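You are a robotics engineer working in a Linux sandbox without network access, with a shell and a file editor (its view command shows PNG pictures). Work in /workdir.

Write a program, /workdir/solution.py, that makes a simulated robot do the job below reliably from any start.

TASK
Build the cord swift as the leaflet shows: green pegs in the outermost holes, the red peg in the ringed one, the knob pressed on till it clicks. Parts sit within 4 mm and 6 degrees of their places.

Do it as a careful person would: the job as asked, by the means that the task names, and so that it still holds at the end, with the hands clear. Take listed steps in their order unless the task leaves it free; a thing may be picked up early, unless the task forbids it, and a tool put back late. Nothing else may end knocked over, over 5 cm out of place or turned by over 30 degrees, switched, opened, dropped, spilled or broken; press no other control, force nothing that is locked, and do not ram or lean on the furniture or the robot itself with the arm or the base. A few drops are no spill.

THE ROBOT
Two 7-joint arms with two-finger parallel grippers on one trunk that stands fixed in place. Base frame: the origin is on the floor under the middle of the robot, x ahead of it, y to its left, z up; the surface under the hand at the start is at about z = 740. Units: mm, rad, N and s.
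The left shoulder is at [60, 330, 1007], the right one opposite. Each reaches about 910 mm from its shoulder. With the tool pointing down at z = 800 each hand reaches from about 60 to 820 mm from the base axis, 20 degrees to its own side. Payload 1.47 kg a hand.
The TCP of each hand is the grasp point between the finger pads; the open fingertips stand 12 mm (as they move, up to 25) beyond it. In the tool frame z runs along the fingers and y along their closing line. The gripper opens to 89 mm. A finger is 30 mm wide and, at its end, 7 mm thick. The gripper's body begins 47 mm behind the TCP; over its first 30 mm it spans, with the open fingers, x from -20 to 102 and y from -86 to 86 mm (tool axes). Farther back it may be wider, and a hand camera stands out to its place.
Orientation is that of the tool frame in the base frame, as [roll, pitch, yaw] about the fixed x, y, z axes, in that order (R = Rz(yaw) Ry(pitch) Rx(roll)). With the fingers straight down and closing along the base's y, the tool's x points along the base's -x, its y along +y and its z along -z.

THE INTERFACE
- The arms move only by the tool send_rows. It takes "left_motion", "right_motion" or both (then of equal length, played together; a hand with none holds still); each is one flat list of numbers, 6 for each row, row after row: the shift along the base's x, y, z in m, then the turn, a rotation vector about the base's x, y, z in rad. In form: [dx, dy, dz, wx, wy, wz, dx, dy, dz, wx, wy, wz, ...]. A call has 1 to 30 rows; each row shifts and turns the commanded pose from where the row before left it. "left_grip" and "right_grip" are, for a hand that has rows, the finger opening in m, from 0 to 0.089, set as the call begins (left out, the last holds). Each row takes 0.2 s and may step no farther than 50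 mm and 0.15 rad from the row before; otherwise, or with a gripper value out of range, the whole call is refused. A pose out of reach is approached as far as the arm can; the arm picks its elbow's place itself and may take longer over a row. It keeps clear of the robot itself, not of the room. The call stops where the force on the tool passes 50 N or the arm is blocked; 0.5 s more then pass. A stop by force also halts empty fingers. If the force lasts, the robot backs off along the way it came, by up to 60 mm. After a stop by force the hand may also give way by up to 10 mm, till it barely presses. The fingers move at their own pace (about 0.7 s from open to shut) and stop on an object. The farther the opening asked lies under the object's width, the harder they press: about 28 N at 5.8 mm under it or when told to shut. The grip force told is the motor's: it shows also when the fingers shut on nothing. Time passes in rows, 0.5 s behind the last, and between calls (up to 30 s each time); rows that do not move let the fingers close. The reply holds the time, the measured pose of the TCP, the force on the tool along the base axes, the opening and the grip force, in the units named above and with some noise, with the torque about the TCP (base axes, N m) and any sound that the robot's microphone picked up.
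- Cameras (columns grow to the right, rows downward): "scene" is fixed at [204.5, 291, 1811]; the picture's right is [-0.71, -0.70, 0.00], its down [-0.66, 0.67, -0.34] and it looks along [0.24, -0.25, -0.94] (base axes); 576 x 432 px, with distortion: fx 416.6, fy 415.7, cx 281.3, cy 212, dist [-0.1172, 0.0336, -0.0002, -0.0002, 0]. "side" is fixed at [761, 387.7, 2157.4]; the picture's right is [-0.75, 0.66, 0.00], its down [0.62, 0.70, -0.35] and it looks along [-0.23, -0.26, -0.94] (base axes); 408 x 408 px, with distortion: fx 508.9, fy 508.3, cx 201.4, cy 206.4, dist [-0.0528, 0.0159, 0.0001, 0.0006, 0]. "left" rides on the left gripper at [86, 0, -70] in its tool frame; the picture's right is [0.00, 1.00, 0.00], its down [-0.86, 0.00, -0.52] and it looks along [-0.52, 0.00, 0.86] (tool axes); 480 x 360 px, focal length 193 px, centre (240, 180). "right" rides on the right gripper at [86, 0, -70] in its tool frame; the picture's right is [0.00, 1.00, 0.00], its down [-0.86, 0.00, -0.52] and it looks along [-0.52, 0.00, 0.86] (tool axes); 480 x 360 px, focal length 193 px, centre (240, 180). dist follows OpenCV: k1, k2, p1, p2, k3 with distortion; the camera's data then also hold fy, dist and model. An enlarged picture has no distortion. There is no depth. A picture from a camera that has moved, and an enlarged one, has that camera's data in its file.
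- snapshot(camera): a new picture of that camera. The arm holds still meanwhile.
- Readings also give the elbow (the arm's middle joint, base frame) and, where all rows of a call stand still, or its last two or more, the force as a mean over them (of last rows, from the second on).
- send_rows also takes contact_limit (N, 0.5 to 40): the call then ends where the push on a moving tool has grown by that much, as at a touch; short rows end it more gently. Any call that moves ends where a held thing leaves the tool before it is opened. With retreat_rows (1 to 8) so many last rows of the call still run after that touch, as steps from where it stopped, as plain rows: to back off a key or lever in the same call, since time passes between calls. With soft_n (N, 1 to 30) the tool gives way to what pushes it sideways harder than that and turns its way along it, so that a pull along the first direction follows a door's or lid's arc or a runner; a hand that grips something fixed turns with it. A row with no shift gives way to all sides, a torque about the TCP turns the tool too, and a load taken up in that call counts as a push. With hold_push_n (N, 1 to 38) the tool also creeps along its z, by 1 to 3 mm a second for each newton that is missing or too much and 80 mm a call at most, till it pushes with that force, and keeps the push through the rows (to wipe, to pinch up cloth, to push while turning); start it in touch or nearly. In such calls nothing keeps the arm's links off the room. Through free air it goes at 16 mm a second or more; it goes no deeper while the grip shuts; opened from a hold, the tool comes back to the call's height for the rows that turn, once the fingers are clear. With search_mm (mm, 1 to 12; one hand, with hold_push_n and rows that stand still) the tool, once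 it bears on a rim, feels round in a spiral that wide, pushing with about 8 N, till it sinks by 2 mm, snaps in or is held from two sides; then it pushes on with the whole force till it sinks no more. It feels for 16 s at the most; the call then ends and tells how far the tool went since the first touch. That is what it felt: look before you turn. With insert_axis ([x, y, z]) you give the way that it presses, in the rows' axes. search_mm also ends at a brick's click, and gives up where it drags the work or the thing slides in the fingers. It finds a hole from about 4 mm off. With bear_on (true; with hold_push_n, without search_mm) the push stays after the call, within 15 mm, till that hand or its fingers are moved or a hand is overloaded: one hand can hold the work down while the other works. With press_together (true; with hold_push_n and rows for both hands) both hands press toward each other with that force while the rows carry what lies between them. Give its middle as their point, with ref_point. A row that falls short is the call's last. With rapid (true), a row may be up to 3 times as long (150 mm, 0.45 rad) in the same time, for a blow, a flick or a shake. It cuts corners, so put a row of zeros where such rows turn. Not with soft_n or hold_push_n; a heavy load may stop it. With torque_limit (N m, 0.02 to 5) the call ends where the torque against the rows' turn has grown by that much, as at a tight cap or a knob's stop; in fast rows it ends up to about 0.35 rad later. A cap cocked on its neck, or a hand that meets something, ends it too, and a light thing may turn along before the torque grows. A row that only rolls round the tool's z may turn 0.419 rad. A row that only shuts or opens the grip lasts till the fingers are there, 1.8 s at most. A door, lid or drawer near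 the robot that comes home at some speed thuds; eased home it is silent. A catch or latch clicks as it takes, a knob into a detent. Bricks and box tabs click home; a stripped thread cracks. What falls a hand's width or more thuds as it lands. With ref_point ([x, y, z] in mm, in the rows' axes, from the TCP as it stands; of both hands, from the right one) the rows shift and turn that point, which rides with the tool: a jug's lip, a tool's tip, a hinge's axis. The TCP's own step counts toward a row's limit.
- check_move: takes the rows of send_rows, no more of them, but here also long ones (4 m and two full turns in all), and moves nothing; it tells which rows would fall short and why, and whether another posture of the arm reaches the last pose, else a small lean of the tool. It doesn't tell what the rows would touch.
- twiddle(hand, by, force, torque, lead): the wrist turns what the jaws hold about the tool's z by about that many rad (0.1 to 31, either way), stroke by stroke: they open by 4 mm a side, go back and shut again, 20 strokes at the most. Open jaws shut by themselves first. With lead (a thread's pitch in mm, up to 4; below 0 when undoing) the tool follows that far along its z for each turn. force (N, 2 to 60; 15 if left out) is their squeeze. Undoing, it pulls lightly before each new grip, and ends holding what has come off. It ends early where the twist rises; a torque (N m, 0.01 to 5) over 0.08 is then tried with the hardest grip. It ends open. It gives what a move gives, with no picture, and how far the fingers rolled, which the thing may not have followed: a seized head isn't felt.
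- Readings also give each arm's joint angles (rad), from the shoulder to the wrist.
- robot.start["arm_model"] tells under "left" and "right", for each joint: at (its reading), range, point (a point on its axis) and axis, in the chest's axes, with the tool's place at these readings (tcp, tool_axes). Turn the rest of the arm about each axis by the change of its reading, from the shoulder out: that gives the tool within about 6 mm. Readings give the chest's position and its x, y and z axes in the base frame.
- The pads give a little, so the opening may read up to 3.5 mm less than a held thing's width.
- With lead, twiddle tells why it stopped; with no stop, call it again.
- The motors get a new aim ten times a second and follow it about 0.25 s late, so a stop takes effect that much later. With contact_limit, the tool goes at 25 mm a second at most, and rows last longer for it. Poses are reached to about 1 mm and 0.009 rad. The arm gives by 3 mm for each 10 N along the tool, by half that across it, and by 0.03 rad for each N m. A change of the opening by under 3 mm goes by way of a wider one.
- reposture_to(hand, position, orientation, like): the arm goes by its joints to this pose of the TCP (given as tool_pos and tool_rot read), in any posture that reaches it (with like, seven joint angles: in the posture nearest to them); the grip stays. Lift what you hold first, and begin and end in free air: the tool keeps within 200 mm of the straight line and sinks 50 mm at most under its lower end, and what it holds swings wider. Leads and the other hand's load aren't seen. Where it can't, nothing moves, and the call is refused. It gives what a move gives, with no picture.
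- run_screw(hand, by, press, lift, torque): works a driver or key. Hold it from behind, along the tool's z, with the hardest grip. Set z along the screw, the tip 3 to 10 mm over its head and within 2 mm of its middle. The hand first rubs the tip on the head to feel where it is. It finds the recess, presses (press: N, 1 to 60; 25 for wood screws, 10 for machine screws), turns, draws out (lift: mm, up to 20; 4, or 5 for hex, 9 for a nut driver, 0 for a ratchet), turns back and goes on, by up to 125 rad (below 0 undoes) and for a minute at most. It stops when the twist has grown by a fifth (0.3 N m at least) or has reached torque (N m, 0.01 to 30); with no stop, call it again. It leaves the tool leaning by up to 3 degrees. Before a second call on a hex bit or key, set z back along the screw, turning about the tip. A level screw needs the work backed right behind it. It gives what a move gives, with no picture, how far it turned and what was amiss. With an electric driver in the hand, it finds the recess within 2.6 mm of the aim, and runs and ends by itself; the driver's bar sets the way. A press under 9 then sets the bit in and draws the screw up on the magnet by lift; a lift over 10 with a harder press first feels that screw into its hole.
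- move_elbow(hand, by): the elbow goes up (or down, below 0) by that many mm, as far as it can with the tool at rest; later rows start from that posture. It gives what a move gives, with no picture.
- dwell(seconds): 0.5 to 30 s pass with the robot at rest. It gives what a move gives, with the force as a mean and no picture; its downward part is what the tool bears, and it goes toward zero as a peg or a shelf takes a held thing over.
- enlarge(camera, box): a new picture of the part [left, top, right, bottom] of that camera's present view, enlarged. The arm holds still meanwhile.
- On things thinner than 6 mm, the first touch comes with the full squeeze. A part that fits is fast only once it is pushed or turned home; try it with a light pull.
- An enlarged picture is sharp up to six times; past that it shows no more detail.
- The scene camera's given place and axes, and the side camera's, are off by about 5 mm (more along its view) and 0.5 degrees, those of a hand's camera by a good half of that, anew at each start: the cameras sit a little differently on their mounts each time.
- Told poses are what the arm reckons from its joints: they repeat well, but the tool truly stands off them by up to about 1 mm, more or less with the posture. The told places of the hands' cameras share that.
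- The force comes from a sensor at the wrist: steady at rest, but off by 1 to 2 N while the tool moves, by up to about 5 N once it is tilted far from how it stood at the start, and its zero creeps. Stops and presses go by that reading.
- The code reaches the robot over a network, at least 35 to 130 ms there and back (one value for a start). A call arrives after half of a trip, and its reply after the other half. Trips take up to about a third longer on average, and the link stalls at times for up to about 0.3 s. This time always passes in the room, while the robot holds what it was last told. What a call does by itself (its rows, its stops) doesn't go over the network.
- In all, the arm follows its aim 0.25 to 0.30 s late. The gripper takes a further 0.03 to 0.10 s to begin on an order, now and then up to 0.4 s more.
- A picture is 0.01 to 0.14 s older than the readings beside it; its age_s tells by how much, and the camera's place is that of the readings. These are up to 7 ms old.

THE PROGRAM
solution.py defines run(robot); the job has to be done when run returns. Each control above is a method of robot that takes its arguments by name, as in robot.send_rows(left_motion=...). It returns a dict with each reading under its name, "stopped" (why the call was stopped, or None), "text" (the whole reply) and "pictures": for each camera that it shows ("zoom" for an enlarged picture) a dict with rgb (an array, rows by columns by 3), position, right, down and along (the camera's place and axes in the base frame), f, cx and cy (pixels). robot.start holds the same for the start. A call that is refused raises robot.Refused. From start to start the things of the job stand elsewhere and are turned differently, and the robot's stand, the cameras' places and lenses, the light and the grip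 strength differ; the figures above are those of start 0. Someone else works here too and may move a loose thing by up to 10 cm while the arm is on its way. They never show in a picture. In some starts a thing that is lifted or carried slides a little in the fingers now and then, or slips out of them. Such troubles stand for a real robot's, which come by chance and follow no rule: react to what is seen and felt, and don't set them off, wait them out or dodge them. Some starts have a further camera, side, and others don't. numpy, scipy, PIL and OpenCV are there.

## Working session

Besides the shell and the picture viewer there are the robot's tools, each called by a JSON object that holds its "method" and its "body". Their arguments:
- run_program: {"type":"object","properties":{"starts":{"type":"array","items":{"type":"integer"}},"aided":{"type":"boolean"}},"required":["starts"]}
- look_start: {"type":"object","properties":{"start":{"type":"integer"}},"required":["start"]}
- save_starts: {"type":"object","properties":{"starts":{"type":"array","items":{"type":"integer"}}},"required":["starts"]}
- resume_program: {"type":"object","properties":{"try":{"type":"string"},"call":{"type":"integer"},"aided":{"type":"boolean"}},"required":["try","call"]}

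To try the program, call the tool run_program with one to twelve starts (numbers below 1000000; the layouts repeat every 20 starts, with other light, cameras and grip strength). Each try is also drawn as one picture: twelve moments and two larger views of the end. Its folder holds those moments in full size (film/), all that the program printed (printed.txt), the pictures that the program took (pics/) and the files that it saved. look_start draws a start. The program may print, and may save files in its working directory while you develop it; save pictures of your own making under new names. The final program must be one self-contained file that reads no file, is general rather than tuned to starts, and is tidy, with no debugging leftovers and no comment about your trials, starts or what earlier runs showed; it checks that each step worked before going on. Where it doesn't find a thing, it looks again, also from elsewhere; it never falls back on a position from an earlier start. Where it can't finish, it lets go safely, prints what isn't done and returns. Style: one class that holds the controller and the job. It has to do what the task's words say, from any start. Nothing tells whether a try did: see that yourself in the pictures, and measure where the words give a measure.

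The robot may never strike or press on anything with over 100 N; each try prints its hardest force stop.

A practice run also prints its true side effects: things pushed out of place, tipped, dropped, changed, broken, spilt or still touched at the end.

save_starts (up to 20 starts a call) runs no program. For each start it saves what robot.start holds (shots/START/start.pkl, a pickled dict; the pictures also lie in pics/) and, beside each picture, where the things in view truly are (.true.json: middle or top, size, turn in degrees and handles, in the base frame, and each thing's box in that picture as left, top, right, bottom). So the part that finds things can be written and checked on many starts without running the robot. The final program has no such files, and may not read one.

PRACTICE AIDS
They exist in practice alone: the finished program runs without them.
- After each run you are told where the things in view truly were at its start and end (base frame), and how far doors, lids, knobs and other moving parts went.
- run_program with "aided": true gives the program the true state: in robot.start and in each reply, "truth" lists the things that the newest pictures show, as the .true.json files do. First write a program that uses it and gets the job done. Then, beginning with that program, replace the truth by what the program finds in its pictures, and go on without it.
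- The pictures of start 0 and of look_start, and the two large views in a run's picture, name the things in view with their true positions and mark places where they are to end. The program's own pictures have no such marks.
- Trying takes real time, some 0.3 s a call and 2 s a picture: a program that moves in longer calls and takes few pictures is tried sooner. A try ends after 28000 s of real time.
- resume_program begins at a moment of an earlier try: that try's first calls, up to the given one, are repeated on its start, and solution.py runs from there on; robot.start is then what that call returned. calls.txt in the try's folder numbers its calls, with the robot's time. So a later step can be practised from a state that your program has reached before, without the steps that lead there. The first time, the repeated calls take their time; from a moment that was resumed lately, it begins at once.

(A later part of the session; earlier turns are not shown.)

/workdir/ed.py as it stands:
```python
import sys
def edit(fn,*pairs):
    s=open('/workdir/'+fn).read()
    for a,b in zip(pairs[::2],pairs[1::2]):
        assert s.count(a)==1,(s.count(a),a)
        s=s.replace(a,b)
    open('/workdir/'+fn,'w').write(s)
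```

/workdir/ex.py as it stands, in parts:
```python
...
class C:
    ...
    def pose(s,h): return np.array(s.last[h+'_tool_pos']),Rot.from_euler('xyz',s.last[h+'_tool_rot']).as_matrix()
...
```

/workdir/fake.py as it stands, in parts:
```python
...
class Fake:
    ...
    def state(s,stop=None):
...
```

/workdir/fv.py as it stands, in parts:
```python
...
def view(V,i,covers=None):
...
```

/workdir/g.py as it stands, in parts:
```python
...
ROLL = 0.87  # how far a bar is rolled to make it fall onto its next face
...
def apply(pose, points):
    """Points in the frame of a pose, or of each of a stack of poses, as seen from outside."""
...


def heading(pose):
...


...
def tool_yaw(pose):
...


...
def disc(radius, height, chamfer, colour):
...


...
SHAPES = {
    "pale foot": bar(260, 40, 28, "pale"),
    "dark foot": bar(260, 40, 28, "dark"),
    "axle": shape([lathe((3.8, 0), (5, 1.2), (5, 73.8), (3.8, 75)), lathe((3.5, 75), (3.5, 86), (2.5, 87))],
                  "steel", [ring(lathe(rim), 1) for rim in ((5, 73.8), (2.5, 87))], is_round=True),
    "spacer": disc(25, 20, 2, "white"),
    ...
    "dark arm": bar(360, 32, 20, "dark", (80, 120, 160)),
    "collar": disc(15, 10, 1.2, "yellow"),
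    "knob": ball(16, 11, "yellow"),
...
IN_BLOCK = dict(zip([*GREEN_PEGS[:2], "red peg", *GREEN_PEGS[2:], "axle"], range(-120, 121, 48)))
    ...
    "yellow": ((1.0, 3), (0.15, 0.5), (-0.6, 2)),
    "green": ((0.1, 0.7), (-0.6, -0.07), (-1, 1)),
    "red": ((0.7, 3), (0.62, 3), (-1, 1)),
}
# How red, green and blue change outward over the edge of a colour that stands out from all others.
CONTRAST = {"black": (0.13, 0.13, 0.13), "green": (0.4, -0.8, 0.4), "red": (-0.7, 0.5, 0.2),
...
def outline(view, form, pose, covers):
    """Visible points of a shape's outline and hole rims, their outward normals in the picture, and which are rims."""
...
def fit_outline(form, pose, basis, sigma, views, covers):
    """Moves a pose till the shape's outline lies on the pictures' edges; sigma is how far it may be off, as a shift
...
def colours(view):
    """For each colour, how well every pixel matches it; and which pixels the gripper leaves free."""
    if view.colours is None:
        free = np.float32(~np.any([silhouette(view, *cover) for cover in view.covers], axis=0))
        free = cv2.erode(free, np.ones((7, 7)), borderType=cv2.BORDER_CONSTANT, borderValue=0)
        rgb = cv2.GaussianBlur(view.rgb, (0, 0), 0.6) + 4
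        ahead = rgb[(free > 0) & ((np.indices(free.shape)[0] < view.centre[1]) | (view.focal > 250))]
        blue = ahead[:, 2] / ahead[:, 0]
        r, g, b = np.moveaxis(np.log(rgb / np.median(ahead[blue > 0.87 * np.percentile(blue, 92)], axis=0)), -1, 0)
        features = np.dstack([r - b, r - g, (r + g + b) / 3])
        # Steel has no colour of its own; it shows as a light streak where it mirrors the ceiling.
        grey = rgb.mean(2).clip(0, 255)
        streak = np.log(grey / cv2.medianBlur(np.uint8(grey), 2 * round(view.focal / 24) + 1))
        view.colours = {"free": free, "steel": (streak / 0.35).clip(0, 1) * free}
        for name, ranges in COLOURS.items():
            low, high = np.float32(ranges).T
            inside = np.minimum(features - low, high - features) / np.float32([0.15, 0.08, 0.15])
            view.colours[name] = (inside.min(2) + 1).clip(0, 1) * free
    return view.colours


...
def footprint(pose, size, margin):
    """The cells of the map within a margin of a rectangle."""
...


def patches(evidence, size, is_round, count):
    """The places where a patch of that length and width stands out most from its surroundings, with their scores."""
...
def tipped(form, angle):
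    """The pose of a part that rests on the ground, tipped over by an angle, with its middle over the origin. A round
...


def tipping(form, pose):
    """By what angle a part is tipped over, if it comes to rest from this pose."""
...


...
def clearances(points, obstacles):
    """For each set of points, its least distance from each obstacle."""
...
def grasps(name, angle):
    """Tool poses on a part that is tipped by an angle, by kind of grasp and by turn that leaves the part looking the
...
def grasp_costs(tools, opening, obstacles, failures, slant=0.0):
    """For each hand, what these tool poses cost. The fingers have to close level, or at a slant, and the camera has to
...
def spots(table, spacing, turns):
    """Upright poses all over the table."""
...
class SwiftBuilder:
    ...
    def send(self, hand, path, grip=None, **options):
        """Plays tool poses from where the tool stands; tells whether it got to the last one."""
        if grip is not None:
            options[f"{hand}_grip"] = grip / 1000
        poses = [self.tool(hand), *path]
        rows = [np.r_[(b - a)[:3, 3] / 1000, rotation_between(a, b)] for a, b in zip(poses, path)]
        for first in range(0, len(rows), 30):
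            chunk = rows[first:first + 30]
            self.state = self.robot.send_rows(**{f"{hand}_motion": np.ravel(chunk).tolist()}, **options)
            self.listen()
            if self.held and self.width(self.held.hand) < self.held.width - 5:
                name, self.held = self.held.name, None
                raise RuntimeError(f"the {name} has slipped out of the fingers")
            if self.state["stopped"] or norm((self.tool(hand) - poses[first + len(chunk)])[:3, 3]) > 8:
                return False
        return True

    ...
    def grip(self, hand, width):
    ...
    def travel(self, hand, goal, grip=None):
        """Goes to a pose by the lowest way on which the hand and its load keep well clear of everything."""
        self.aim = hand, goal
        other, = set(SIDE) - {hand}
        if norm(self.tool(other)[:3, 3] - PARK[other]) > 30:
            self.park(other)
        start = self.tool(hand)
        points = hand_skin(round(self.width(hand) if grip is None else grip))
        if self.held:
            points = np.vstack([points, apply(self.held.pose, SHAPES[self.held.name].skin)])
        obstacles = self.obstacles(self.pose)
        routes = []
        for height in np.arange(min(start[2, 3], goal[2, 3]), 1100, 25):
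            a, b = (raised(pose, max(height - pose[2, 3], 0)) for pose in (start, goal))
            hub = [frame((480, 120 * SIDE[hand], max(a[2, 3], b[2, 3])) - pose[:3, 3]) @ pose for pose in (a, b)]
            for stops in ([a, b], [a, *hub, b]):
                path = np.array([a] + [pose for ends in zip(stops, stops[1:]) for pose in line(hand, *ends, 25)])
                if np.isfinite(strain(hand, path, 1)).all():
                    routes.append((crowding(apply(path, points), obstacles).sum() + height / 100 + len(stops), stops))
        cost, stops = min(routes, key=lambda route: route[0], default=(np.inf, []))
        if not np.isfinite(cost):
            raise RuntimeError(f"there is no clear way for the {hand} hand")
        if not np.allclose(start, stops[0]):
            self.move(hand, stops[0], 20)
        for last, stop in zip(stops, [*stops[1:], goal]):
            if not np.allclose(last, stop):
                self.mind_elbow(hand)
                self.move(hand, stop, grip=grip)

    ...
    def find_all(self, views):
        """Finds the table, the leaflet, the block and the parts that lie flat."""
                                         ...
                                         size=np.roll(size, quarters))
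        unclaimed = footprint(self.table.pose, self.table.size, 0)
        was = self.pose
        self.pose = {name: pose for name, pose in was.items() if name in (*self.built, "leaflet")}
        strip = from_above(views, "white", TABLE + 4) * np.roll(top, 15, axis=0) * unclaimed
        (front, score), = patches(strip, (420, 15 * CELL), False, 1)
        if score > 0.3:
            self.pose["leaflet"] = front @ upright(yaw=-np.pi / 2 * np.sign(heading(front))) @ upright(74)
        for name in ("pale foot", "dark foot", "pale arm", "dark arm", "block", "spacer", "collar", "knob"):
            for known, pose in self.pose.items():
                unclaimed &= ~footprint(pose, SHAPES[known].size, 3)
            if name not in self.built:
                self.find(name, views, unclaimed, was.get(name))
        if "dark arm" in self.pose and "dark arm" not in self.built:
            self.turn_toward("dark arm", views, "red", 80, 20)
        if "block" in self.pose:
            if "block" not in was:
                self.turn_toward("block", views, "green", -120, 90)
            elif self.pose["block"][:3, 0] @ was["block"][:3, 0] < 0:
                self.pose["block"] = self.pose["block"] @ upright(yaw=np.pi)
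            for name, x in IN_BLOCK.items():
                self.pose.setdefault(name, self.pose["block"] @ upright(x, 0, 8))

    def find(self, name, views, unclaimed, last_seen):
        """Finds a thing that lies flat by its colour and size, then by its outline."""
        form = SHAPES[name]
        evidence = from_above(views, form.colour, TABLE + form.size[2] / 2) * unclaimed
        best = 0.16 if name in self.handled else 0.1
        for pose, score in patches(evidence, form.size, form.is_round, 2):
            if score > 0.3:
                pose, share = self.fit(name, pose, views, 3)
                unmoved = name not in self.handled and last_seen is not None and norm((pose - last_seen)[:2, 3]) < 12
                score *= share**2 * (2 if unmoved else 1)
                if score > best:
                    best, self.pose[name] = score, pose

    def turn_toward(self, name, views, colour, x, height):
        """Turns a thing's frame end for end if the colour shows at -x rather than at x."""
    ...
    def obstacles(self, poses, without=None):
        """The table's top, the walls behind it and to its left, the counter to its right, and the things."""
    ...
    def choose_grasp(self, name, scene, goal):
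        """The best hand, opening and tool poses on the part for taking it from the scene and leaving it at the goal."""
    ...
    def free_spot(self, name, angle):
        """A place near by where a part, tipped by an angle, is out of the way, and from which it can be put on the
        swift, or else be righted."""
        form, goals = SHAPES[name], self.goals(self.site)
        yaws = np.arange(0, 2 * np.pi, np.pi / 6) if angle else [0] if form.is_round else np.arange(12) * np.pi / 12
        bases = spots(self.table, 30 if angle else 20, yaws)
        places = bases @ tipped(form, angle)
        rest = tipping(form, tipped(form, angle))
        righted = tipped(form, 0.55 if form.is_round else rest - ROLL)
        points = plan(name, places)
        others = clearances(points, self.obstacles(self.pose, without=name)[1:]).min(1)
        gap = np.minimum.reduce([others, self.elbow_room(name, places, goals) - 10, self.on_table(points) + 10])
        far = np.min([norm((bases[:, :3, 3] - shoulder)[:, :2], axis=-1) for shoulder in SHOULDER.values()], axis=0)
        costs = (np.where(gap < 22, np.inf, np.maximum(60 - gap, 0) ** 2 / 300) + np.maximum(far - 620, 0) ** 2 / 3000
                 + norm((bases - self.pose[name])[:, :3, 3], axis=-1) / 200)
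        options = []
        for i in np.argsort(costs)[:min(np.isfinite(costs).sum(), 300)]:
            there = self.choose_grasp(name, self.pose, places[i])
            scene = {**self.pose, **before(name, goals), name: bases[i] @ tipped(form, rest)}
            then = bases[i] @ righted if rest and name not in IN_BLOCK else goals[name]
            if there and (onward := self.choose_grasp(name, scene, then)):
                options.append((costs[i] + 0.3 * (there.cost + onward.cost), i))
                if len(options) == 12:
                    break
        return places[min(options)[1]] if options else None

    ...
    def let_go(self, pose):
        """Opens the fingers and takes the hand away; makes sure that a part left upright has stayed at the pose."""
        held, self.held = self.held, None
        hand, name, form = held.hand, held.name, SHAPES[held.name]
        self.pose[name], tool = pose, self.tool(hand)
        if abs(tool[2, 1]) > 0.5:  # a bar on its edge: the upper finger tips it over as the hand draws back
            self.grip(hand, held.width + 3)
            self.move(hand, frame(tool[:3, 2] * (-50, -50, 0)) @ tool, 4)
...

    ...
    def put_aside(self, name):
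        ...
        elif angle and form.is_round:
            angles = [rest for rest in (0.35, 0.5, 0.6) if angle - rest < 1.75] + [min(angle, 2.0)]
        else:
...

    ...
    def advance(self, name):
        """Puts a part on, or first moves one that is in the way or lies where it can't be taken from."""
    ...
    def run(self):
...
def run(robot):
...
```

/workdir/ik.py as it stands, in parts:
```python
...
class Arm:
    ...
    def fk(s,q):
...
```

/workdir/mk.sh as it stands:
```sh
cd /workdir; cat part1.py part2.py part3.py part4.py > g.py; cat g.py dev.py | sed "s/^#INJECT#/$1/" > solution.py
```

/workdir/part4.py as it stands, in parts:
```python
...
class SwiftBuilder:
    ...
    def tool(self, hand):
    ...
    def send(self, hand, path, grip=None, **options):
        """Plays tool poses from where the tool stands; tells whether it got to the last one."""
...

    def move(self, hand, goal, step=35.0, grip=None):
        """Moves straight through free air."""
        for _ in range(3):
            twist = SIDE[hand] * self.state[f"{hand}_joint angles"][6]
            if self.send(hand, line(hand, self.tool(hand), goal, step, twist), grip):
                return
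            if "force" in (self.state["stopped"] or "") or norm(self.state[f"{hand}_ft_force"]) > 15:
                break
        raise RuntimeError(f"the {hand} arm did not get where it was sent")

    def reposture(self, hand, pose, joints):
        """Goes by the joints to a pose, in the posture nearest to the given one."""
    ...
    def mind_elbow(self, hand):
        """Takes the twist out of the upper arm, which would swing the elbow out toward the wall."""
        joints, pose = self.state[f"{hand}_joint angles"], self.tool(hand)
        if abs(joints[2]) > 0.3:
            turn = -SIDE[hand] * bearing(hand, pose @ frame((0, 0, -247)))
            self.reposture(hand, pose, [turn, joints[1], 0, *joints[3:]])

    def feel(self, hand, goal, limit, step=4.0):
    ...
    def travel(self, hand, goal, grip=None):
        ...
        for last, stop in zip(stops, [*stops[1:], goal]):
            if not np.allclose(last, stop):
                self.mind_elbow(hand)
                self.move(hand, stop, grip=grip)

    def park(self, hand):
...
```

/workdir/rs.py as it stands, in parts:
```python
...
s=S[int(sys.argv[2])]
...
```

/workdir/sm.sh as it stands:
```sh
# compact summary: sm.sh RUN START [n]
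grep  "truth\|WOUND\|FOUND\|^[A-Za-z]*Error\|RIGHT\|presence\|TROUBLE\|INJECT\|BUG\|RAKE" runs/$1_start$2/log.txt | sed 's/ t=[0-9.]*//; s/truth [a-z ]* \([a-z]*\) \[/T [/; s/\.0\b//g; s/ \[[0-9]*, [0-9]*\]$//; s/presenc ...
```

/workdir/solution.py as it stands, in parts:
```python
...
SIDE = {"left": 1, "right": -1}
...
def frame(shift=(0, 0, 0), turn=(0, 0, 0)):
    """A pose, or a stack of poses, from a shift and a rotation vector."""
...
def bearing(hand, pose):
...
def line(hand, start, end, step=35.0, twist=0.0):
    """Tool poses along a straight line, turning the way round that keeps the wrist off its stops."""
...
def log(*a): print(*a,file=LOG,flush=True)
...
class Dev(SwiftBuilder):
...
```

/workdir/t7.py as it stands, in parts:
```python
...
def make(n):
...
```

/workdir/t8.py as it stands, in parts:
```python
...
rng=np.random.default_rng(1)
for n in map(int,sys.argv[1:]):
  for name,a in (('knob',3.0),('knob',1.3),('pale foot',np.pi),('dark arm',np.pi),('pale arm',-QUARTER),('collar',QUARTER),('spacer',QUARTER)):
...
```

View /workdir/v/a.png

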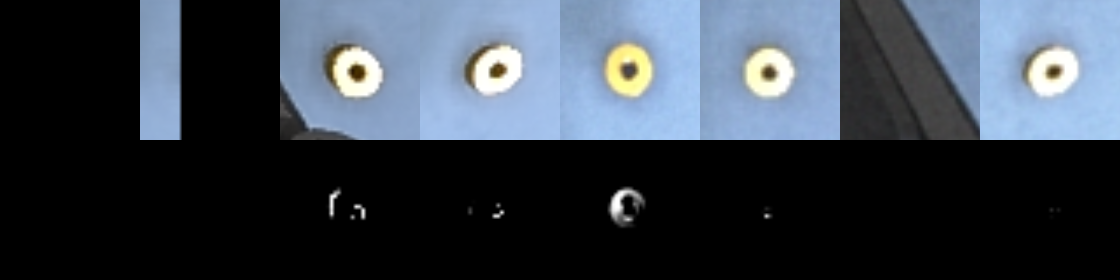

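```bash
cd /workdir && cat > q16.py <<'EOF'
# collar fits: edge kind yellow vs any
import sys,pickle,glob,cv2,numpy as np,copy
from g import *
A=copy.copy(SHAPES['collar']); A.colour='yellow'; Bq=copy.copy(A); Bq.colour='any'
R={}
for d in sorted(glob.glob('runs/02[59]_start*')):
    V,F,S=pickle.load(open(d+'/fits.pkl','rb'))
    for k,f in enumerate(F):
        if f['name']!='collar': continue
        vs=[SimpleNamespace(rgb=np.float32(cv2.imdecode(V[i]['jpg'],1)),pose=V[i]['pose'],focal=V[i]['focal'],centre=V[i]['centre'],covers=c,colours=None) for i,c in f['views']]
        T=[t for t in V[f['views'][-1][0]]['truth'] or [] if t['name']=='brass collar']
        T=T or [t for i,_ in f['views'] for t in V[i]['truth'] or [] if t['name']=='brass collar']
        if not T: continue
        c=np.array(T[0]['centre']); e0=norm((f['pose']@A.middle)[:2,3]-c[:2])
        kind=('false' if e0>20 else 'survey' if len(vs)>2 else 'table' if c[2]<750 else 'seat' if c[2]<815 else 'held')
        if kind=='held' and f['sigma'][4]!=0.03: continue
        r=[]
        for form in (A,Bq):
            Q,q=fit_outline(form,f['pose'],f['basis'],f['sigma'],vs,f['covers']); r+=[q,norm((Q@A.middle)[:2,3]-c[:2])]
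        R.setdefault(kind,[]).append(r)
for k,r in R.items():
    r=np.array(r); print(k,len(r),'yellow q',np.percentile(r[:,0],[0,10,50,100]).round(2),'err',np.percentile(r[:,1],[50,100]).round(1),'| any q',np.percentile(r[:,2],[0,10,50,100]).round(2),'err',np.percentile(r[:,3],[50,100]).round(1))
EOF
python3 q16.py
cat > t9.py <<'EOF'
# replays planning from a snapshot with the fake robot: t9.py RUN_startN SNAP
from t8 import *
def load(run,k):
    V,F,S=pickle.load(open(f'runs/{run}/fits.pkl','rb')); s=S[k]; B=make(int(run.split('start')[1])%20)
    B.table,B.pose,B.built,B.site=s['table'],dict(s['pose']),list(s['built']),s['site']; return B
EOF
sed -i 's/^for n in map(int,sys.argv\[1:\]):/for n in map(int,sys.argv[1:]) if __name__=="__main__" else ():/' t8.py
python3 - <<'EOF'
from t9 import *
B=load('029_start414',2); p=B.pose['knob']; print(B.table.pose[:2,3],B.table.size,{n:q[:2,3].round().tolist() for n,q in B.pose.items() if n in('block','pale foot','leaflet')})
g=B.choose_grasp('knob',B.pose,p); T=p@g.take; print(g.hand,g.cost,tool_yaw(T),np.arcsin(T[2,0]))
poses,costs,w=grasps('knob',tipping(SHAPES['knob'],p)); c=grasp_costs(p@poses,w+6,B.obstacles(B.pose,'knob'),[])
for h,k,j in np.argwhere(np.isfinite(c)): T=p@poses[k,j]; print(h,k,j,round(c[h,k,j]),round(tool_yaw(T),2),round(np.arcsin(T[2,0]),2),end=' | ')
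B=load('029_start410',4); print(); print(B.table.pose[:2,3],B.table.size,heading(B.table.pose),clearances(apply(B.pose['pale arm'],SHAPES['pale arm'].skin),B.obstacles(B.pose,'pale arm'))[:4])
EOF
```

```text
false 55 yellow q [0.   0.29 0.36 0.57] err [243.  594.4] | any q [0.   0.3  0.35 0.62] err [243.4 595.4]
survey 44 yellow q [0.58 0.64 0.74 0.89] err [1. 2.] | any q [0.56 0.63 0.73 0.88] err [1.2 2.5]
table 29 yellow q [0.81 0.85 0.89 0.92] err [0.6 1.4] | any q [0.82 0.86 0.88 0.91] err [0.6 1.3]
held 17 yellow q [0.87 0.89 0.93 0.97] err [0.8 2.2] | any q [0.9  0.91 0.94 0.97] err [0.8 2.2]
seat 35 yellow q [0.76 0.78 0.88 0.96] err [0.8 1.7] | any q [0.77 0.8  0.88 0.95] err [0.8 1.8]
[627.  96.] [ 702. 1062.] {'leaflet': [845.0, 56.0], 'pale foot': [447.0, 55.0], 'block': [603.0, -223.0]}
right 8.791172520195362 1.7270977811385408 -2.944958907864714e-16
1 1 0 12 1.73 -0.6 | 1 1 23 14 1.92 -0.57 | 1 3 0 6 1.73 -0.5 | 1 3 23 8 1.92 -0.47 | 1 5 0 5 1.73 -0.25 | 1 5 1 7 1.53 -0.23 | 1 5 22 11 2.13 -0.17 | 1 5 23 5 1.92 -0.23 | 1 7 0 5 1.73 -0.0 | 1 7 22 9 2.13 0.07 | 1 7 23 6 1.92 0.02 | 1 8 22 15 -1.01 0.22 | 1 10 23 9 -1.22 0.52 | 1 14 11 6 1.92 -0.41 | 1 14 12 5 1.73 -0.44 | 1 19 0 7 1.73 -0.5 | 1 21 0 5 1.73 -0.25 | 1 21 1 10 1.53 -0.23 | 1 21 23 5 1.92 -0.23 | 1 23 0 4 1.73 -0.0 | 1 23 22 8 2.13 0.07 | 1 23 23 5 1.92 0.02 | 1 24 22 16 -1.01 0.22 | 1 26 22 16 -1.01 0.45 | 1 26 23 6 -1.22 0.52 | 1 30 12 6 1.73 -0.44 | 
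[577.5  97.5] [ 705. 1053.] 0.0 [  0.   300.77  -3.39 817.55]
```

```bash
cd /workdir && python3 - <<'EOF'
from ed import edit
edit('part1.py','''disc(15, 10, 1.2, "yellow")''','''disc(15, 10, 1.2, "brass")''',
'''    "green": ((0.1''','''    "brass": ((0.7, 3), (0.15, 0.5), (-0.6, 2)),
    "green": ((0.1''',
'''# How red, green and blue change''','''GLARING = ("pale", "wood", "white", "brass")  # colours that a lamp can turn plain white
# How red, green and blue change''')
edit('part2.py','''            view.colours[name] = (inside.min(2) + 1).clip(0, 1) * free
''','''            glare = (rgb[..., :2].min(2) > 245) & (name in GLARING)
            view.colours[name] = np.maximum((inside.min(2) + 1).clip(0, 1), glare) * free
''')
edit('part4.py','''        for name in ("pale foot", "dark foot", "pale arm", "dark arm", "block", "spacer", "collar", "knob"):
            for known, pose in self.pose.items():
                unclaimed &= ~footprint(pose, SHAPES[known].size, 3)
            if name not in self.built:
                self.find(name, views, unclaimed, was.get(name))
''','''        for names in (["pale foot", "dark foot", "pale arm", "dark arm", "block"], ["spacer", "collar", "knob"]):
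            for known, pose in self.pose.items():
                unclaimed &= ~footprint(pose, SHAPES[known].size, 3)
            finds = [find for name in names if name not in self.built
                     for find in self.candidates(name, views, unclaimed, was.get(name))]
            for _, name, pose in sorted(finds, key=lambda find: -find[0]):
                taken = any((footprint(pose, SHAPES[name].size, -4) & footprint(known, SHAPES[other].size, 0)).any()
                            for other, known in self.pose.items() if other in names and other not in self.built)
                if name not in self.pose and not taken:
                    self.pose[name] = pose
''','''    def find(self, name, views, unclaimed, last_seen):
        """Finds a thing that lies flat by its colour and size, then by its outline."""
''','''    def candidates(self, name, views, unclaimed, last_seen):
        """Where a thing may lie flat, going by its colour and size and then by its outline: score, name and pose."""
''','''        best = 0.16 if name in self.handled else 0.1
        for pose, score in patches(evidence, form.size, form.is_round, 2):
''','''        for pose, score in patches(evidence, form.size, form.is_round, 3):
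''','''                if score > best:
                    best, self.pose[name] = score, pose

    def turn_toward''','''                if score > (0.16 if name in self.handled else 0.1):
                    yield score, name, pose

    def turn_toward''')
EOF
sh mk.sh; cat > q17.py <<'EOF'
# first surveys of saved runs: margins of find_all
import sys,pickle,glob,cv2,numpy as np,g
from g import *
N={'pale swift foot':'pale foot','dark swift foot':'dark foot','pale swift arm':'pale arm','dark swift arm':'dark arm','white spacer':'spacer','brass collar':'collar','yellow ball knob':'knob','peg block':'block'}
class B_(SwiftBuilder):
    def candidates(s,*a):
        r=list(super().candidates(*a)); s.C+=r; return r
R={}
for d in sys.argv[1:]:
    V,F,S=pickle.load(open(d+'/fits.pkl','rb')); n=S[0]['view']
    if S[0]['tag']=='survey' or True:
        idx=[i for i in range(n) if V[i]['focal']<200][:8]
    vs=[SimpleNamespace(rgb=np.float32(cv2.imdecode(V[i]['jpg'],1)),pose=V[i]['pose'],focal=V[i]['focal'],centre=V[i]['centre'],covers=V[i]['covers'],colours=None) for i in idx]
    T={N[t['name']]:np.array(t['centre']) for i in idx for t in V[i]['truth'] or [] if t['name'] in N}
    B=B_(SimpleNamespace(start={})); B.C=[]; B.find_all(vs); bad=[]
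    for name,c in T.items():
        e=[(s,norm(p[:2,3]-c[:2])) for s,m,p in B.C if m==name]
        good=max([s for s,x in e if x<6] or [0]); false=max([s for s,x in e if x>=6] or [0])
        R.setdefault(name,[]).append((good,false,good-false))
        if name not in B.pose or norm(B.pose[name][:2,3]-c[:2])>6: bad.append(name)
    if bad: print(d,'BAD',bad)
for k,r in R.items(): r=np.array(r); print(k,len(r),'true',np.percentile(r[:,0],[0,10,50]).round(2),'false',np.percentile(r[:,1],[50,90,100]).round(2),'margin',r[:,2].min().round(2))
EOF
(python3 q17.py runs/02[345]_start* > /tmp/a.txt 2>&1 &) ; python3 q17.py runs/02[679]_start*; sleep 20; cat /tmp/a.txt
```

```text
runs/026_start313 BAD ['pale foot', 'block']
runs/029_start412 BAD ['pale foot', 'block']
pale foot 24 true [0.15 0.25 0.38] false [0.   0.08 0.13] margin 0.15
dark foot 24 true [0.32 0.34 0.51] false [0.   0.13 0.15] margin 0.21
spacer 24 true [0.33 0.35 0.53] false [0. 0. 0.] margin 0.33
pale arm 24 true [0.15 0.22 0.31] false [0. 0. 0.] margin 0.15
dark arm 24 true [0.14 0.26 0.39] false [0.   0.   0.16] margin 0.14
collar 24 true [0.28 0.33 0.51] false [0.13 0.18 0.22] margin 0.21
knob 24 true [0.33 0.4  0.54] false [0.36 0.46 0.5 ] margin -0.04
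block 24 true [0.15 0.23 0.36] false [0.18 0.33 0.41] margin -0.2
runs/023_start47 BAD ['collar', 'knob']
runs/024_start203 BAD ['collar', 'knob']
runs/025_start302 BAD ['collar', 'knob']
pale foot 24 true [0.19 0.23 0.36] false [0.   0.12 0.15] margin 0.15
dark foot 24 true [0.26 0.35 0.56] false [0.05 0.14 0.15] margin 0.22
spacer 24 true [0.25 0.37 0.53] false [0. 0. 0.] margin 0.25
pale arm 24 true [0.15 0.21 0.3 ] false [0. 0. 0.] margin 0.15
dark arm 24 true [0.23 0.25 0.39] false [0. 0. 0.] margin 0.23
collar 24 true [0.21 0.28 0.52] false [0.1  0.14 0.16] margin 0.16
knob 24 true [0.21 0.36 0.49] false [0.36 0.43 0.47] margin -0.21
block 24 true [0.18 0.21 0.32] false [0.23 0.32 0.35] margin -0.07
```

```bash
cd /workdir && python3 - <<'EOF'
from ed import edit
edit('part4.py','''        for names in (["pale foot", "dark foot", "pale arm", "dark arm", "block"], ["spacer", "collar", "knob"]):
            for known, pose in self.pose.items():
                unclaimed &= ~footprint(pose, SHAPES[known].size, 3)
            finds = [find for name in names if name not in self.built
                     for find in self.candidates(name, views, unclaimed, was.get(name))]
            for _, name, pose in sorted(finds, key=lambda find: -find[0]):
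                taken = any((footprint(pose, SHAPES[name].size, -4) & footprint(known, SHAPES[other].size, 0)).any()
                            for other, known in self.pose.items() if other in names and other not in self.built)
                if name not in self.pose and not taken:
                    self.pose[name] = pose
''','''        for name in ("pale foot", "dark foot", "pale arm", "dark arm", "block", "spacer", "collar", "knob"):
            for known, pose in self.pose.items():
                unclaimed &= ~footprint(pose, SHAPES[known].size, 3)
            if name not in self.built:
                self.find(name, views, unclaimed, was.get(name))
''','''    def candidates(self, name, views, unclaimed, last_seen):
        """Where a thing may lie flat, going by its colour and size and then by its outline: score, name and pose."""
''','''    def find(self, name, views, unclaimed, last_seen):
        """Finds a thing that lies flat by its colour and size, then by its outline."""
''','''        for pose, score in patches(evidence, form.size, form.is_round, 3):
''','''        best = 0.16 if name in self.handled else 0.1
        for pose, score in patches(evidence, form.size, form.is_round, 2):
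''','''                if score > (0.16 if name in self.handled else 0.1):
                    yield score, name, pose
''','''                if score > best:
                    best, self.pose[name] = score, pose
''',
# (A)
'''                name, self.held = self.held.name, None
                raise RuntimeError(f"the {name} has slipped out of the fingers")
''','''                held, self.held = self.held, None
                self.grip(held.hand, held.opening)
                raise RuntimeError(f"the {held.name} has slipped out of the fingers")
''',
# (C)
'''        obstacles = self.obstacles(self.pose)
        routes = []
''','''        obstacles = self.obstacles(self.pose)
        tight = clearances(apply(np.array([start, goal]), points), obstacles).min(0)
        obstacles[..., 3] += np.clip(5 - tight, 0, 15)[:, None]  # it may stay as near as it is at either end
        routes = []
''',
# (D)
'''        bases = spots(self.table, 30 if angle else 20, yaws)
''','''        bases = spots(self.table, 20 if angle == 0 else 30 if name in IN_BLOCK else 50, yaws)
''',
'''tipped(form, 0.55 if form.is_round else rest - ROLL)''','''tipped(form, max(rest - 1.45, 0.55) if form.is_round else rest - ROLL)''',
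'''[:min(np.isfinite(costs).sum(), 300)]''','''[:min(np.isfinite(costs).sum(), 700)]''',
'''+ [min(angle, 2.0)]''','''+ [2.0] * (angle > 2.1) + [angle]''')
EOF
cat > q17.py <<'EOF'
# first surveys of saved runs: margins of find_all
import sys,pickle,glob,cv2,numpy as np,g
from g import *
N={'pale swift foot':'pale foot','dark swift foot':'dark foot','pale swift arm':'pale arm','dark swift arm':'dark arm','white spacer':'spacer','brass collar':'collar','yellow ball knob':'knob','peg block':'block'}
_p=g.patches
def patches(*a):
    r=_p(*a); B.sc=[s for p,s in r if s>.3]; return r
g.patches=patches
class B_(SwiftBuilder):
    def fit(s,n,*a):
        p,q=super().fit(n,*a); sc=s.sc.pop(0); s.C.append((sc*q*q,n,p,sc,q)); return p,q
R={}
for d in sys.argv[1:]:
    V,F,S=pickle.load(open(d+'/fits.pkl','rb')); n=S[0]['view']
    idx=[i for i in range(n) if V[i]['focal']<200][:8]
    vs=[SimpleNamespace(rgb=np.float32(cv2.imdecode(V[i]['jpg'],1)),pose=V[i]['pose'],focal=V[i]['focal'],centre=V[i]['centre'],covers=V[i]['covers'],colours=None) for i in idx]
    T={N[t['name']]:np.array(t['centre']) for i in idx for t in V[i]['truth'] or [] if t['name'] in N}
    B=B_(SimpleNamespace(start={})); B.C=[]; B.find_all(vs); bad=[]
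    for name,c in T.items():
        e=[(s,norm(p[:2,3]-c[:2]),sc,q) for s,m,p,sc,q in B.C if m==name]
        good=max([(s,sc,q) for s,x,sc,q in e if x<6] or [(0,0,0)]); false=max([s for s,x,_,_ in e if x>=6] or [0])
        R.setdefault(name,[]).append((good[0],false,good[0]-false,*good[1:]))
        if name not in B.pose or norm(B.pose[name][:2,3]-c[:2])>6: bad.append(name)
    if bad: print(d,'BAD',bad)
for k,r in R.items(): r=np.array(r); print(k,len(r),'true',np.percentile(r[:,0],[0,10,50]).round(2),'false',r[:,1].max().round(2),'margin',r[:,2].min().round(2),'min patch',r[:,3].min().round(2),'min q',r[:,4].min().round(2))
EOF
sh mk.sh; (python3 q17.py runs/02[345]_start* > /tmp/a.txt 2>&1 &) ; python3 q17.py runs/02[679]_start*; sleep 20; cat /tmp/a.txt; python3 - <<'EOF'
from t9 import *
for run,k,n in (('029_start414',2,'knob'),('029_start410',4,'pale arm')):
    B=load(run,k); t=time.time()
    try:
        for _ in range(5):
            if n not in B.built: B.advance(n)
    except RuntimeError as e: print(e)
    print(B.out,round(time.time()-t),n in B.built)
EOF
```

```text
pale foot 24 true [0.15 0.25 0.38] false 0.12 margin 0.06 min patch 0.68 min q 0.45
dark foot 24 true [0.32 0.34 0.51] false 0.13 margin 0.21 min patch 0.8 min q 0.61
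spacer 24 true [0.33 0.35 0.53] false 0.05 margin 0.31 min patch 0.79 min q 0.64
pale arm 24 true [0.15 0.22 0.31] false 0.05 margin 0.12 min patch 0.64 min q 0.49
dark arm 24 true [0.14 0.26 0.39] false 0.05 margin 0.11 min patch 0.71 min q 0.42
collar 24 true [0.28 0.33 0.51] false 0.22 margin 0.2 min patch 0.71 min q 0.56
knob 24 true [0.33 0.4  0.54] false 0.0 margin 0.33 min patch 0.76 min q 0.62
block 24 true [0.15 0.23 0.36] false 0.02 margin 0.15 min patch 0.66 min q 0.48
pale foot 24 true [0.19 0.23 0.36] false 0.15 margin 0.12 min patch 0.7 min q 0.48
dark foot 24 true [0.26 0.35 0.56] false 0.15 margin 0.18 min patch 0.73 min q 0.55
spacer 24 true [0.25 0.37 0.53] false 0.09 margin 0.24 min patch 0.8 min q 0.55
pale arm 24 true [0.15 0.21 0.3 ] false 0.05 margin 0.12 min patch 0.65 min q 0.46
dark arm 24 true [0.23 0.25 0.39] false 0.05 margin 0.18 min patch 0.7 min q 0.54
collar 24 true [0.21 0.28 0.52] false 0.16 margin 0.11 min patch 0.72 min q 0.49
knob 24 true [0.21 0.36 0.49] false 0.0 margin 0.21 min patch 0.72 min q 0.51
block 24 true [0.18 0.21 0.32] false 0.04 margin 0.16 min patch 0.63 min q 0.51Traceback (most recent call last):
  File "<stdin>", line 6, in <module>
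  File "/workdir/g.py", line 1510, in advance
    self.put_aside(part)
    ~~~~~~~~~~~~~~^^^^^^
  File "/workdir/g.py", line 1431, in put_aside
    angles = [rest for rest in (0.35, 0.5, 0.6) if angle - rest < 1.75] + [2.0] * (angle > 2.1) + [angle]
                                                                          ~~~~~~^~~~~~~~~~~~~~~
TypeError: can't multiply sequence by non-int of type 'numpy.bool'
```

```bash
cd /workdir && python3 - <<'EOF'
from ed import edit
edit('part4.py','''            angles = [rest for rest in (0.35, 0.5, 0.6) if angle - rest < 1.75] + [2.0] * (angle > 2.1) + [angle]
''','''            angles = [rest for rest in (0.35, 0.5, 0.6, 2.0) if 0.1 < angle - rest < 1.75] + [angle]
''',
'''    def move(self, hand, goal, step=35.0, grip=None):
        """Moves straight through free air."""
        for _ in range(3):
            twist = SIDE[hand] * self.state[f"{hand}_joint angles"][6]
            if self.send(hand, line(hand, self.tool(hand), goal, step, twist), grip):
                return
            if "force" in (self.state["stopped"] or "") or norm(self.state[f"{hand}_ft_force"]) > 15:
                break
''','''    def way(self, hand, goal, step=35.0):
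        return line(hand, self.tool(hand), goal, step, SIDE[hand] * self.state[f"{hand}_joint angles"][6])

    def move(self, hand, goal, step=35.0, grip=None):
        """Moves straight through free air; it starts anew where the arm only lagged, not where it met something."""
        for _ in range(3):
            if self.send(hand, self.way(hand, goal, step), grip):
                return
            stopped = self.state["stopped"] or ""
            if "force" in stopped or "outside" in stopped or norm(self.state[f"{hand}_ft_force"]) > 15:
                break
''',
'''        """Takes the twist out of the upper arm, which would swing the elbow out toward the wall."""
        joints, pose = self.state[f"{hand}_joint angles"], self.tool(hand)
        if abs(joints[2]) > 0.3:
            turn = -SIDE[hand] * bearing(hand, pose @ frame((0, 0, -247)))
            self.reposture(hand, pose, [turn, joints[1], 0, *joints[3:]])
''','''        """Takes the twist out of the upper arm, which would swing the elbow out toward the wall or the counter."""
        joints, pose = self.state[f"{hand}_joint angles"], self.tool(hand)
        if abs(joints[2]) > 0.3:
            turn = -SIDE[hand] * bearing(hand, pose @ frame((0, 0, -247)))
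            self.reposture(hand, pose, [turn, joints[1], 0, *joints[3:]])
''',
'''            if not np.allclose(last, stop):
                self.mind_elbow(hand)
                self.move(hand, stop, grip=grip)
''','''            for stage in () if np.allclose(last, stop) else reversed(self.way(hand, stop)[::-6]):
                self.mind_elbow(hand)
                self.move(hand, stage, grip=grip)
''')
EOF
python3 rs.py 029_start418 '?' | head -5; python3 rs.py 029_start418 3 && cat >> solution.py <<'EOF'
def me(s,h):
    q=np.array(s.state[h+'_joint angles']); e=s.state[h+'_elbow']; t=s.state['clock']; T=s.tool(h)
    if abs(q[2])>0.3:
        try: s.state=s.robot.move_elbow(hand=h,by=150)
        except Exception as x: log('ME refused',x)
        log('ME',h[0],T[:3,3].round(),q,e,'->',np.array(s.state[h+'_joint angles']),s.state[h+'_elbow'],round(s.state['clock']-t,1),(s.tool(h)-T)[:3,3],s.state['stopped'])
Dev.mind_elbow=me
EOF
sed -n 315p runs/029_start418/calls.txt
```

```text
0 survey 37 0
1 green peg 1 252 8
2 survey 278 8
3 green peg 1 315 8
4 green peg 1 384 8
green peg 1 315 ['pale foot', 'dark foot', 'axle', 'spacer', 'pale arm', 'dark arm', 'collar', 'knob']
315 476.7 s reposture_to
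```

{"method": "resume_program", "body": {"try": "029_start418", "call": 315, "aided": true}}

```text
start 418: the program ran to its end; ended at 923 s after 339 calls; force stops 0; side effects: none; picture: runs/030_start418/film.png
truly, at the start (base frame, mm): pale swift foot middle [651.0, 62.0, 754.0], turned 179.0 degrees; dark swift foot middle [689.0, 354.0, 754.0], turned 16.0 degrees; white spacer middle [660.0, 246.0, 750.0], turned -121.0 degrees; pale swift arm middle [643.0, 452.0, 750.0], turned -177.0 degrees; dark swift arm middle [633.0, -25.0, 750.0], turned -5.0 degrees; long green peg middle [434.0, -180.0, 803.0], turned -108.0 degrees; long green peg middle [480.0, -194.0, 803.0], turned -108.0 degrees; long green peg middle [571.0, -223.0, 803.0], turned -108.0 degrees; long green peg middle [617.0, -238.0, 803.0], turned -108.0 degrees; short red peg middle [525.0, -209.0, 778.0], turned -108.0 degrees; brass collar middle [521.0, 357.0, 745.0], turned 80.0 degrees; steel axle middle [663.0, -252.0, 792.0], turned -108.0 degrees; yellow ball knob middle [714.0, 126.0, 754.0], turned -145.0 degrees; peg block middle [548.0, -216.0, 754.0], turned -18.0 degrees
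truly, at the end (base frame, mm): pale swift foot middle [548.0, 52.0, 754.0], turned 165.0 degrees; dark swift foot middle [548.0, 51.0, 754.0], turned -105.0 degrees; white spacer middle [548.0, 51.0, 778.0], turned -124.0 degrees; pale swift arm middle [549.0, 51.0, 798.0], turned 164.0 degrees; dark swift arm middle [549.0, 51.0, 798.0], turned -106.0 degrees; long green peg middle [703.0, 7.0, 849.0], turned 139.0 degrees; long green peg middle [395.0, 95.0, 849.0], turned -80.0 degrees; long green peg middle [506.0, -103.0, 849.0], turned -54.0 degrees; long green peg middle [592.0, 205.0, 849.0], turned 3.0 degrees; short red peg middle [527.0, -27.0, 824.0], turned -79.0 degrees; brass collar middle [549.0, 51.0, 813.0], turned 32.0 degrees; steel axle middle [549.0, 51.0, 787.0], turned -36.0 degrees; yellow ball knob middle [549.0, 51.0, 833.0], turned -175.0 degrees
LEANT 77
LEANT 78
LEANT 79
LEANT 80
LEANT 81
LEANT 90
LEANT 91
LEANT 92
LEANT 93
LEANT 94
LEANT 101
LEANT 103
LEANT 104
LEANT 105
LEANT 106
LEANT 107
Trouble: the green peg 1 does not go into its place
The swift is built.
```

```bash
cd /workdir; grep "^ME\|leant\|ELBOW\|^TAKE green peg 1\|TROUBLE" runs/030_start418/log.txt | sed 's/  */ /g; s/\[ /[/g; s/ t=[0-9.]*//; s/{.contact_limit.: \([0-9.]*\)}/L\1/; s/, .hardest.*//' | cut -c1-210 | head -16
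```

```text
TAKE green peg 1 #54 r p=[369.8 -315.4 1219.8] F=[0. -0.5 -0.1] w=88.7 cost 7.4 tilt -0.25 yaw -0.52 open 27.0 at [-21. 0. 56.]
 #68 r p=[687.2 -47.4 890.1] F=[0.7 0.1 0.1] w=13.6 e=[-0.3 0.62 -0.08] ELBOW -178 [294.1, -420.0, 1167.9]
ME r [687. -47. 890.] [-0.55 0.9 1.02 1.9 -0.25 0.06 -0.75] [294.1, -420.0, 1167.9] -> [0.22 0.53 0.15 1.77 1.39 0.44 -1.87] [246.9, -278.9, 1233.2] 2.4 [-0.2 -0.5 0. ] None
 TEXT 77 ['the right forearm leant on something, up to 24 N']
 TEXT 78 ['the right forearm leant on something, up to 24 N']
 TEXT 79 ['the right forearm leant on something, up to 24 N']
 TEXT 80 ['the right forearm leant on something, up to 45 N'
 TEXT 81 ['the right forearm leant on something, up to 8 N'
 TEXT 90 ['the right forearm leant on something, up to 21 N'
 TEXT 91 ['the right forearm leant on something, up to 20 N'
 TEXT 92 ['the right forearm leant on something, up to 20 N'
 TEXT 93 ['the right forearm leant on something, up to 47 N'
 TEXT 94 ['the right forearm leant on something, up to 13 N'
 TEXT 101 ['the right forearm leant on something, up to 5 N'
 TEXT 103 ['the right forearm leant on something, up to 25 N'
 TEXT 104 ['the right forearm leant on something, up to 25 N'
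```

```bash
cd /workdir && grep "^   #7[0-9]\|^   #8[01]" runs/030_start418/log.txt | sed 's/  */ /g; s/\[ /[/g; s/{.contact_limit.: \([0-9.]*\)}/L\1/' | cut -c1-120; sed -n 1,40p ik.py | cut -c1-170; python3 - <<'EOF'
import pickle,numpy as np
np.set_printoptions(precision=0,suppress=True)
from ik import Arm
S=pickle.load(open('/workdir/shots/18/start.pkl','rb')); A=Arm(S['arm_model']['right'])
T,P,ax=A.fk(np.array([0.22,0.53,0.15,1.77,1.39,0.44,-1.87])); print(T[:3,3],np.array(P)); np.set_printoptions(precision=2); print(T[:3,:3],np.array(ax)[4:])
EOF
```

```text
 #73 t=578.3 r p=[701.2 -12.3 875.5] F=[0.4 0. 0.3] w=13.6 L3.5 e=[-0.34 0.16 0.04] 
 #76 t=581.6 r p=[701.8 -13. 865.3] F=[0.3 0.2 0.2] w=13.6 e=[0.2 -0.2 -0.1] 
 #77 t=583.2 r p=[703. -12.6 859.8] F=[-1. 0.2 -0.2] w=13.6 L2.5 e=[1.46 -0.14 6.34] 
 #78 t=584.4 r p=[703. -12.6 859.8] F=[-0.9 0.3 -0.3] w=13.6 e=[0. 0. 0.] 
 #79 t=585.6 r p=[703. -12.6 859.8] F=[-0.8 0.4 -0.1] w=13.6 e=[0. 0. 0.] 
 #80 t=587.6 r p=[702.7 -11. 860.2] F=[0.8 -0.3 0.2] w=13.6 L2.5 e=[1.16 1.46 9.74] STOP row 7 
# offline model of the arm's controller: min-norm IK
import numpy as np
from g import frame,inv,rotation_between,norm
class Arm:
    def __init__(s,m,chest=(0,0,1007)):
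        s.at=np.array(m['at']); s.p=np.array(m['point'])+chest; s.a=np.array(m['axis']); s.a/=norm(s.a,axis=1)[:,None]; s.rng=np.array(m['range'])
        s.T=frame(np.array(m['tcp'])+chest); s.T[:3,:3]=np.array(m['tool_axes']).T; s.q=s.at.copy()
    def fk(s,q):
        R=frame(np.zeros((7,3)),s.a*(q-s.at)[:,None]); R[:,:3,3]=s.p-np.einsum('nij,nj->ni',R[:,:3,:3],s.p)
        M=np.eye(4); P=[];A=[]
        for i in range(7): P.append(M[:3,:3]@s.p[i]+M[:3,3]); A.append(M[:3,:3]@s.a[i]); M=M@R[i]
        return M@s.T,np.array(P),np.array(A)
    def solve(s,G,q,like=None,n=3):
        for _ in range(n):
            T,P,A=s.fk(q); J=np.c_[np.cross(A,T[:3,3]-P)/1000,A].T; e=np.r_[(G-T)[:3,3]/1000,rotation_between(T,G)]
            Jp=J.T@inv(J@J.T+1e-5*np.eye(6)); d=Jp@e
            if like is not None: d=d+.5*(np.eye(7)-Jp@J)@(like-q)
            q=q+d*min(1,.3/abs(d).max())
        return q
    def play(s,path):
        out=[]
        for G in path:
            T=s.fk(s.q)[0]; r=rotation_between(T,G)
            for t in (.34,.67,1):
                H=frame((0,0,0),r*t)@T; H[:3,3]=T[:3,3]+(G-T)[:3,3]*t; s.q=s.solve(H,s.q,n=2)
            out.append((s.q.copy(),s.fk(s.q)[1]))
        return out
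if __name__=='__main__':
    import pickle; np.set_printoptions(precision=2,suppress=True,linewidth=200)
    for run in ('017','018'):
        M,L=pickle.load(open(f'runs/{run}_start18/x.pkl','rb')); E=[]
        for a,b in zip(L,L[1:]):
            h=b.get('h','left')
            if b['tag']=='go' and a.get('h','left')==h:
                A=Arm(M[h]); A.q=a['q'].copy(); q,P=A.play(b['path'])[-1]; E.append((norm(P[3]-b['el']),abs(q-b['q']).max(),abs(a['q']-b['q'])[2]))
        print(np.array(E).T)
[691. -53. 894.] [[  60. -330. 1007.]
 [  60. -330. 1007.]
 [ 205. -298. 1260.]
 [ 247. -280. 1234.]
 [ 531. -163. 1065.]
 [ 531. -163. 1065.]
 [ 626. -151.  988.]]
[[ 0.34  0.84  0.43]
 [ 0.52 -0.55  0.65]
 [ 0.78  0.   -0.62]] [[ 0.69  0.3  -0.66]
 [ 0.57  0.34  0.75]
 [ 0.43  0.65 -0.62]]
```

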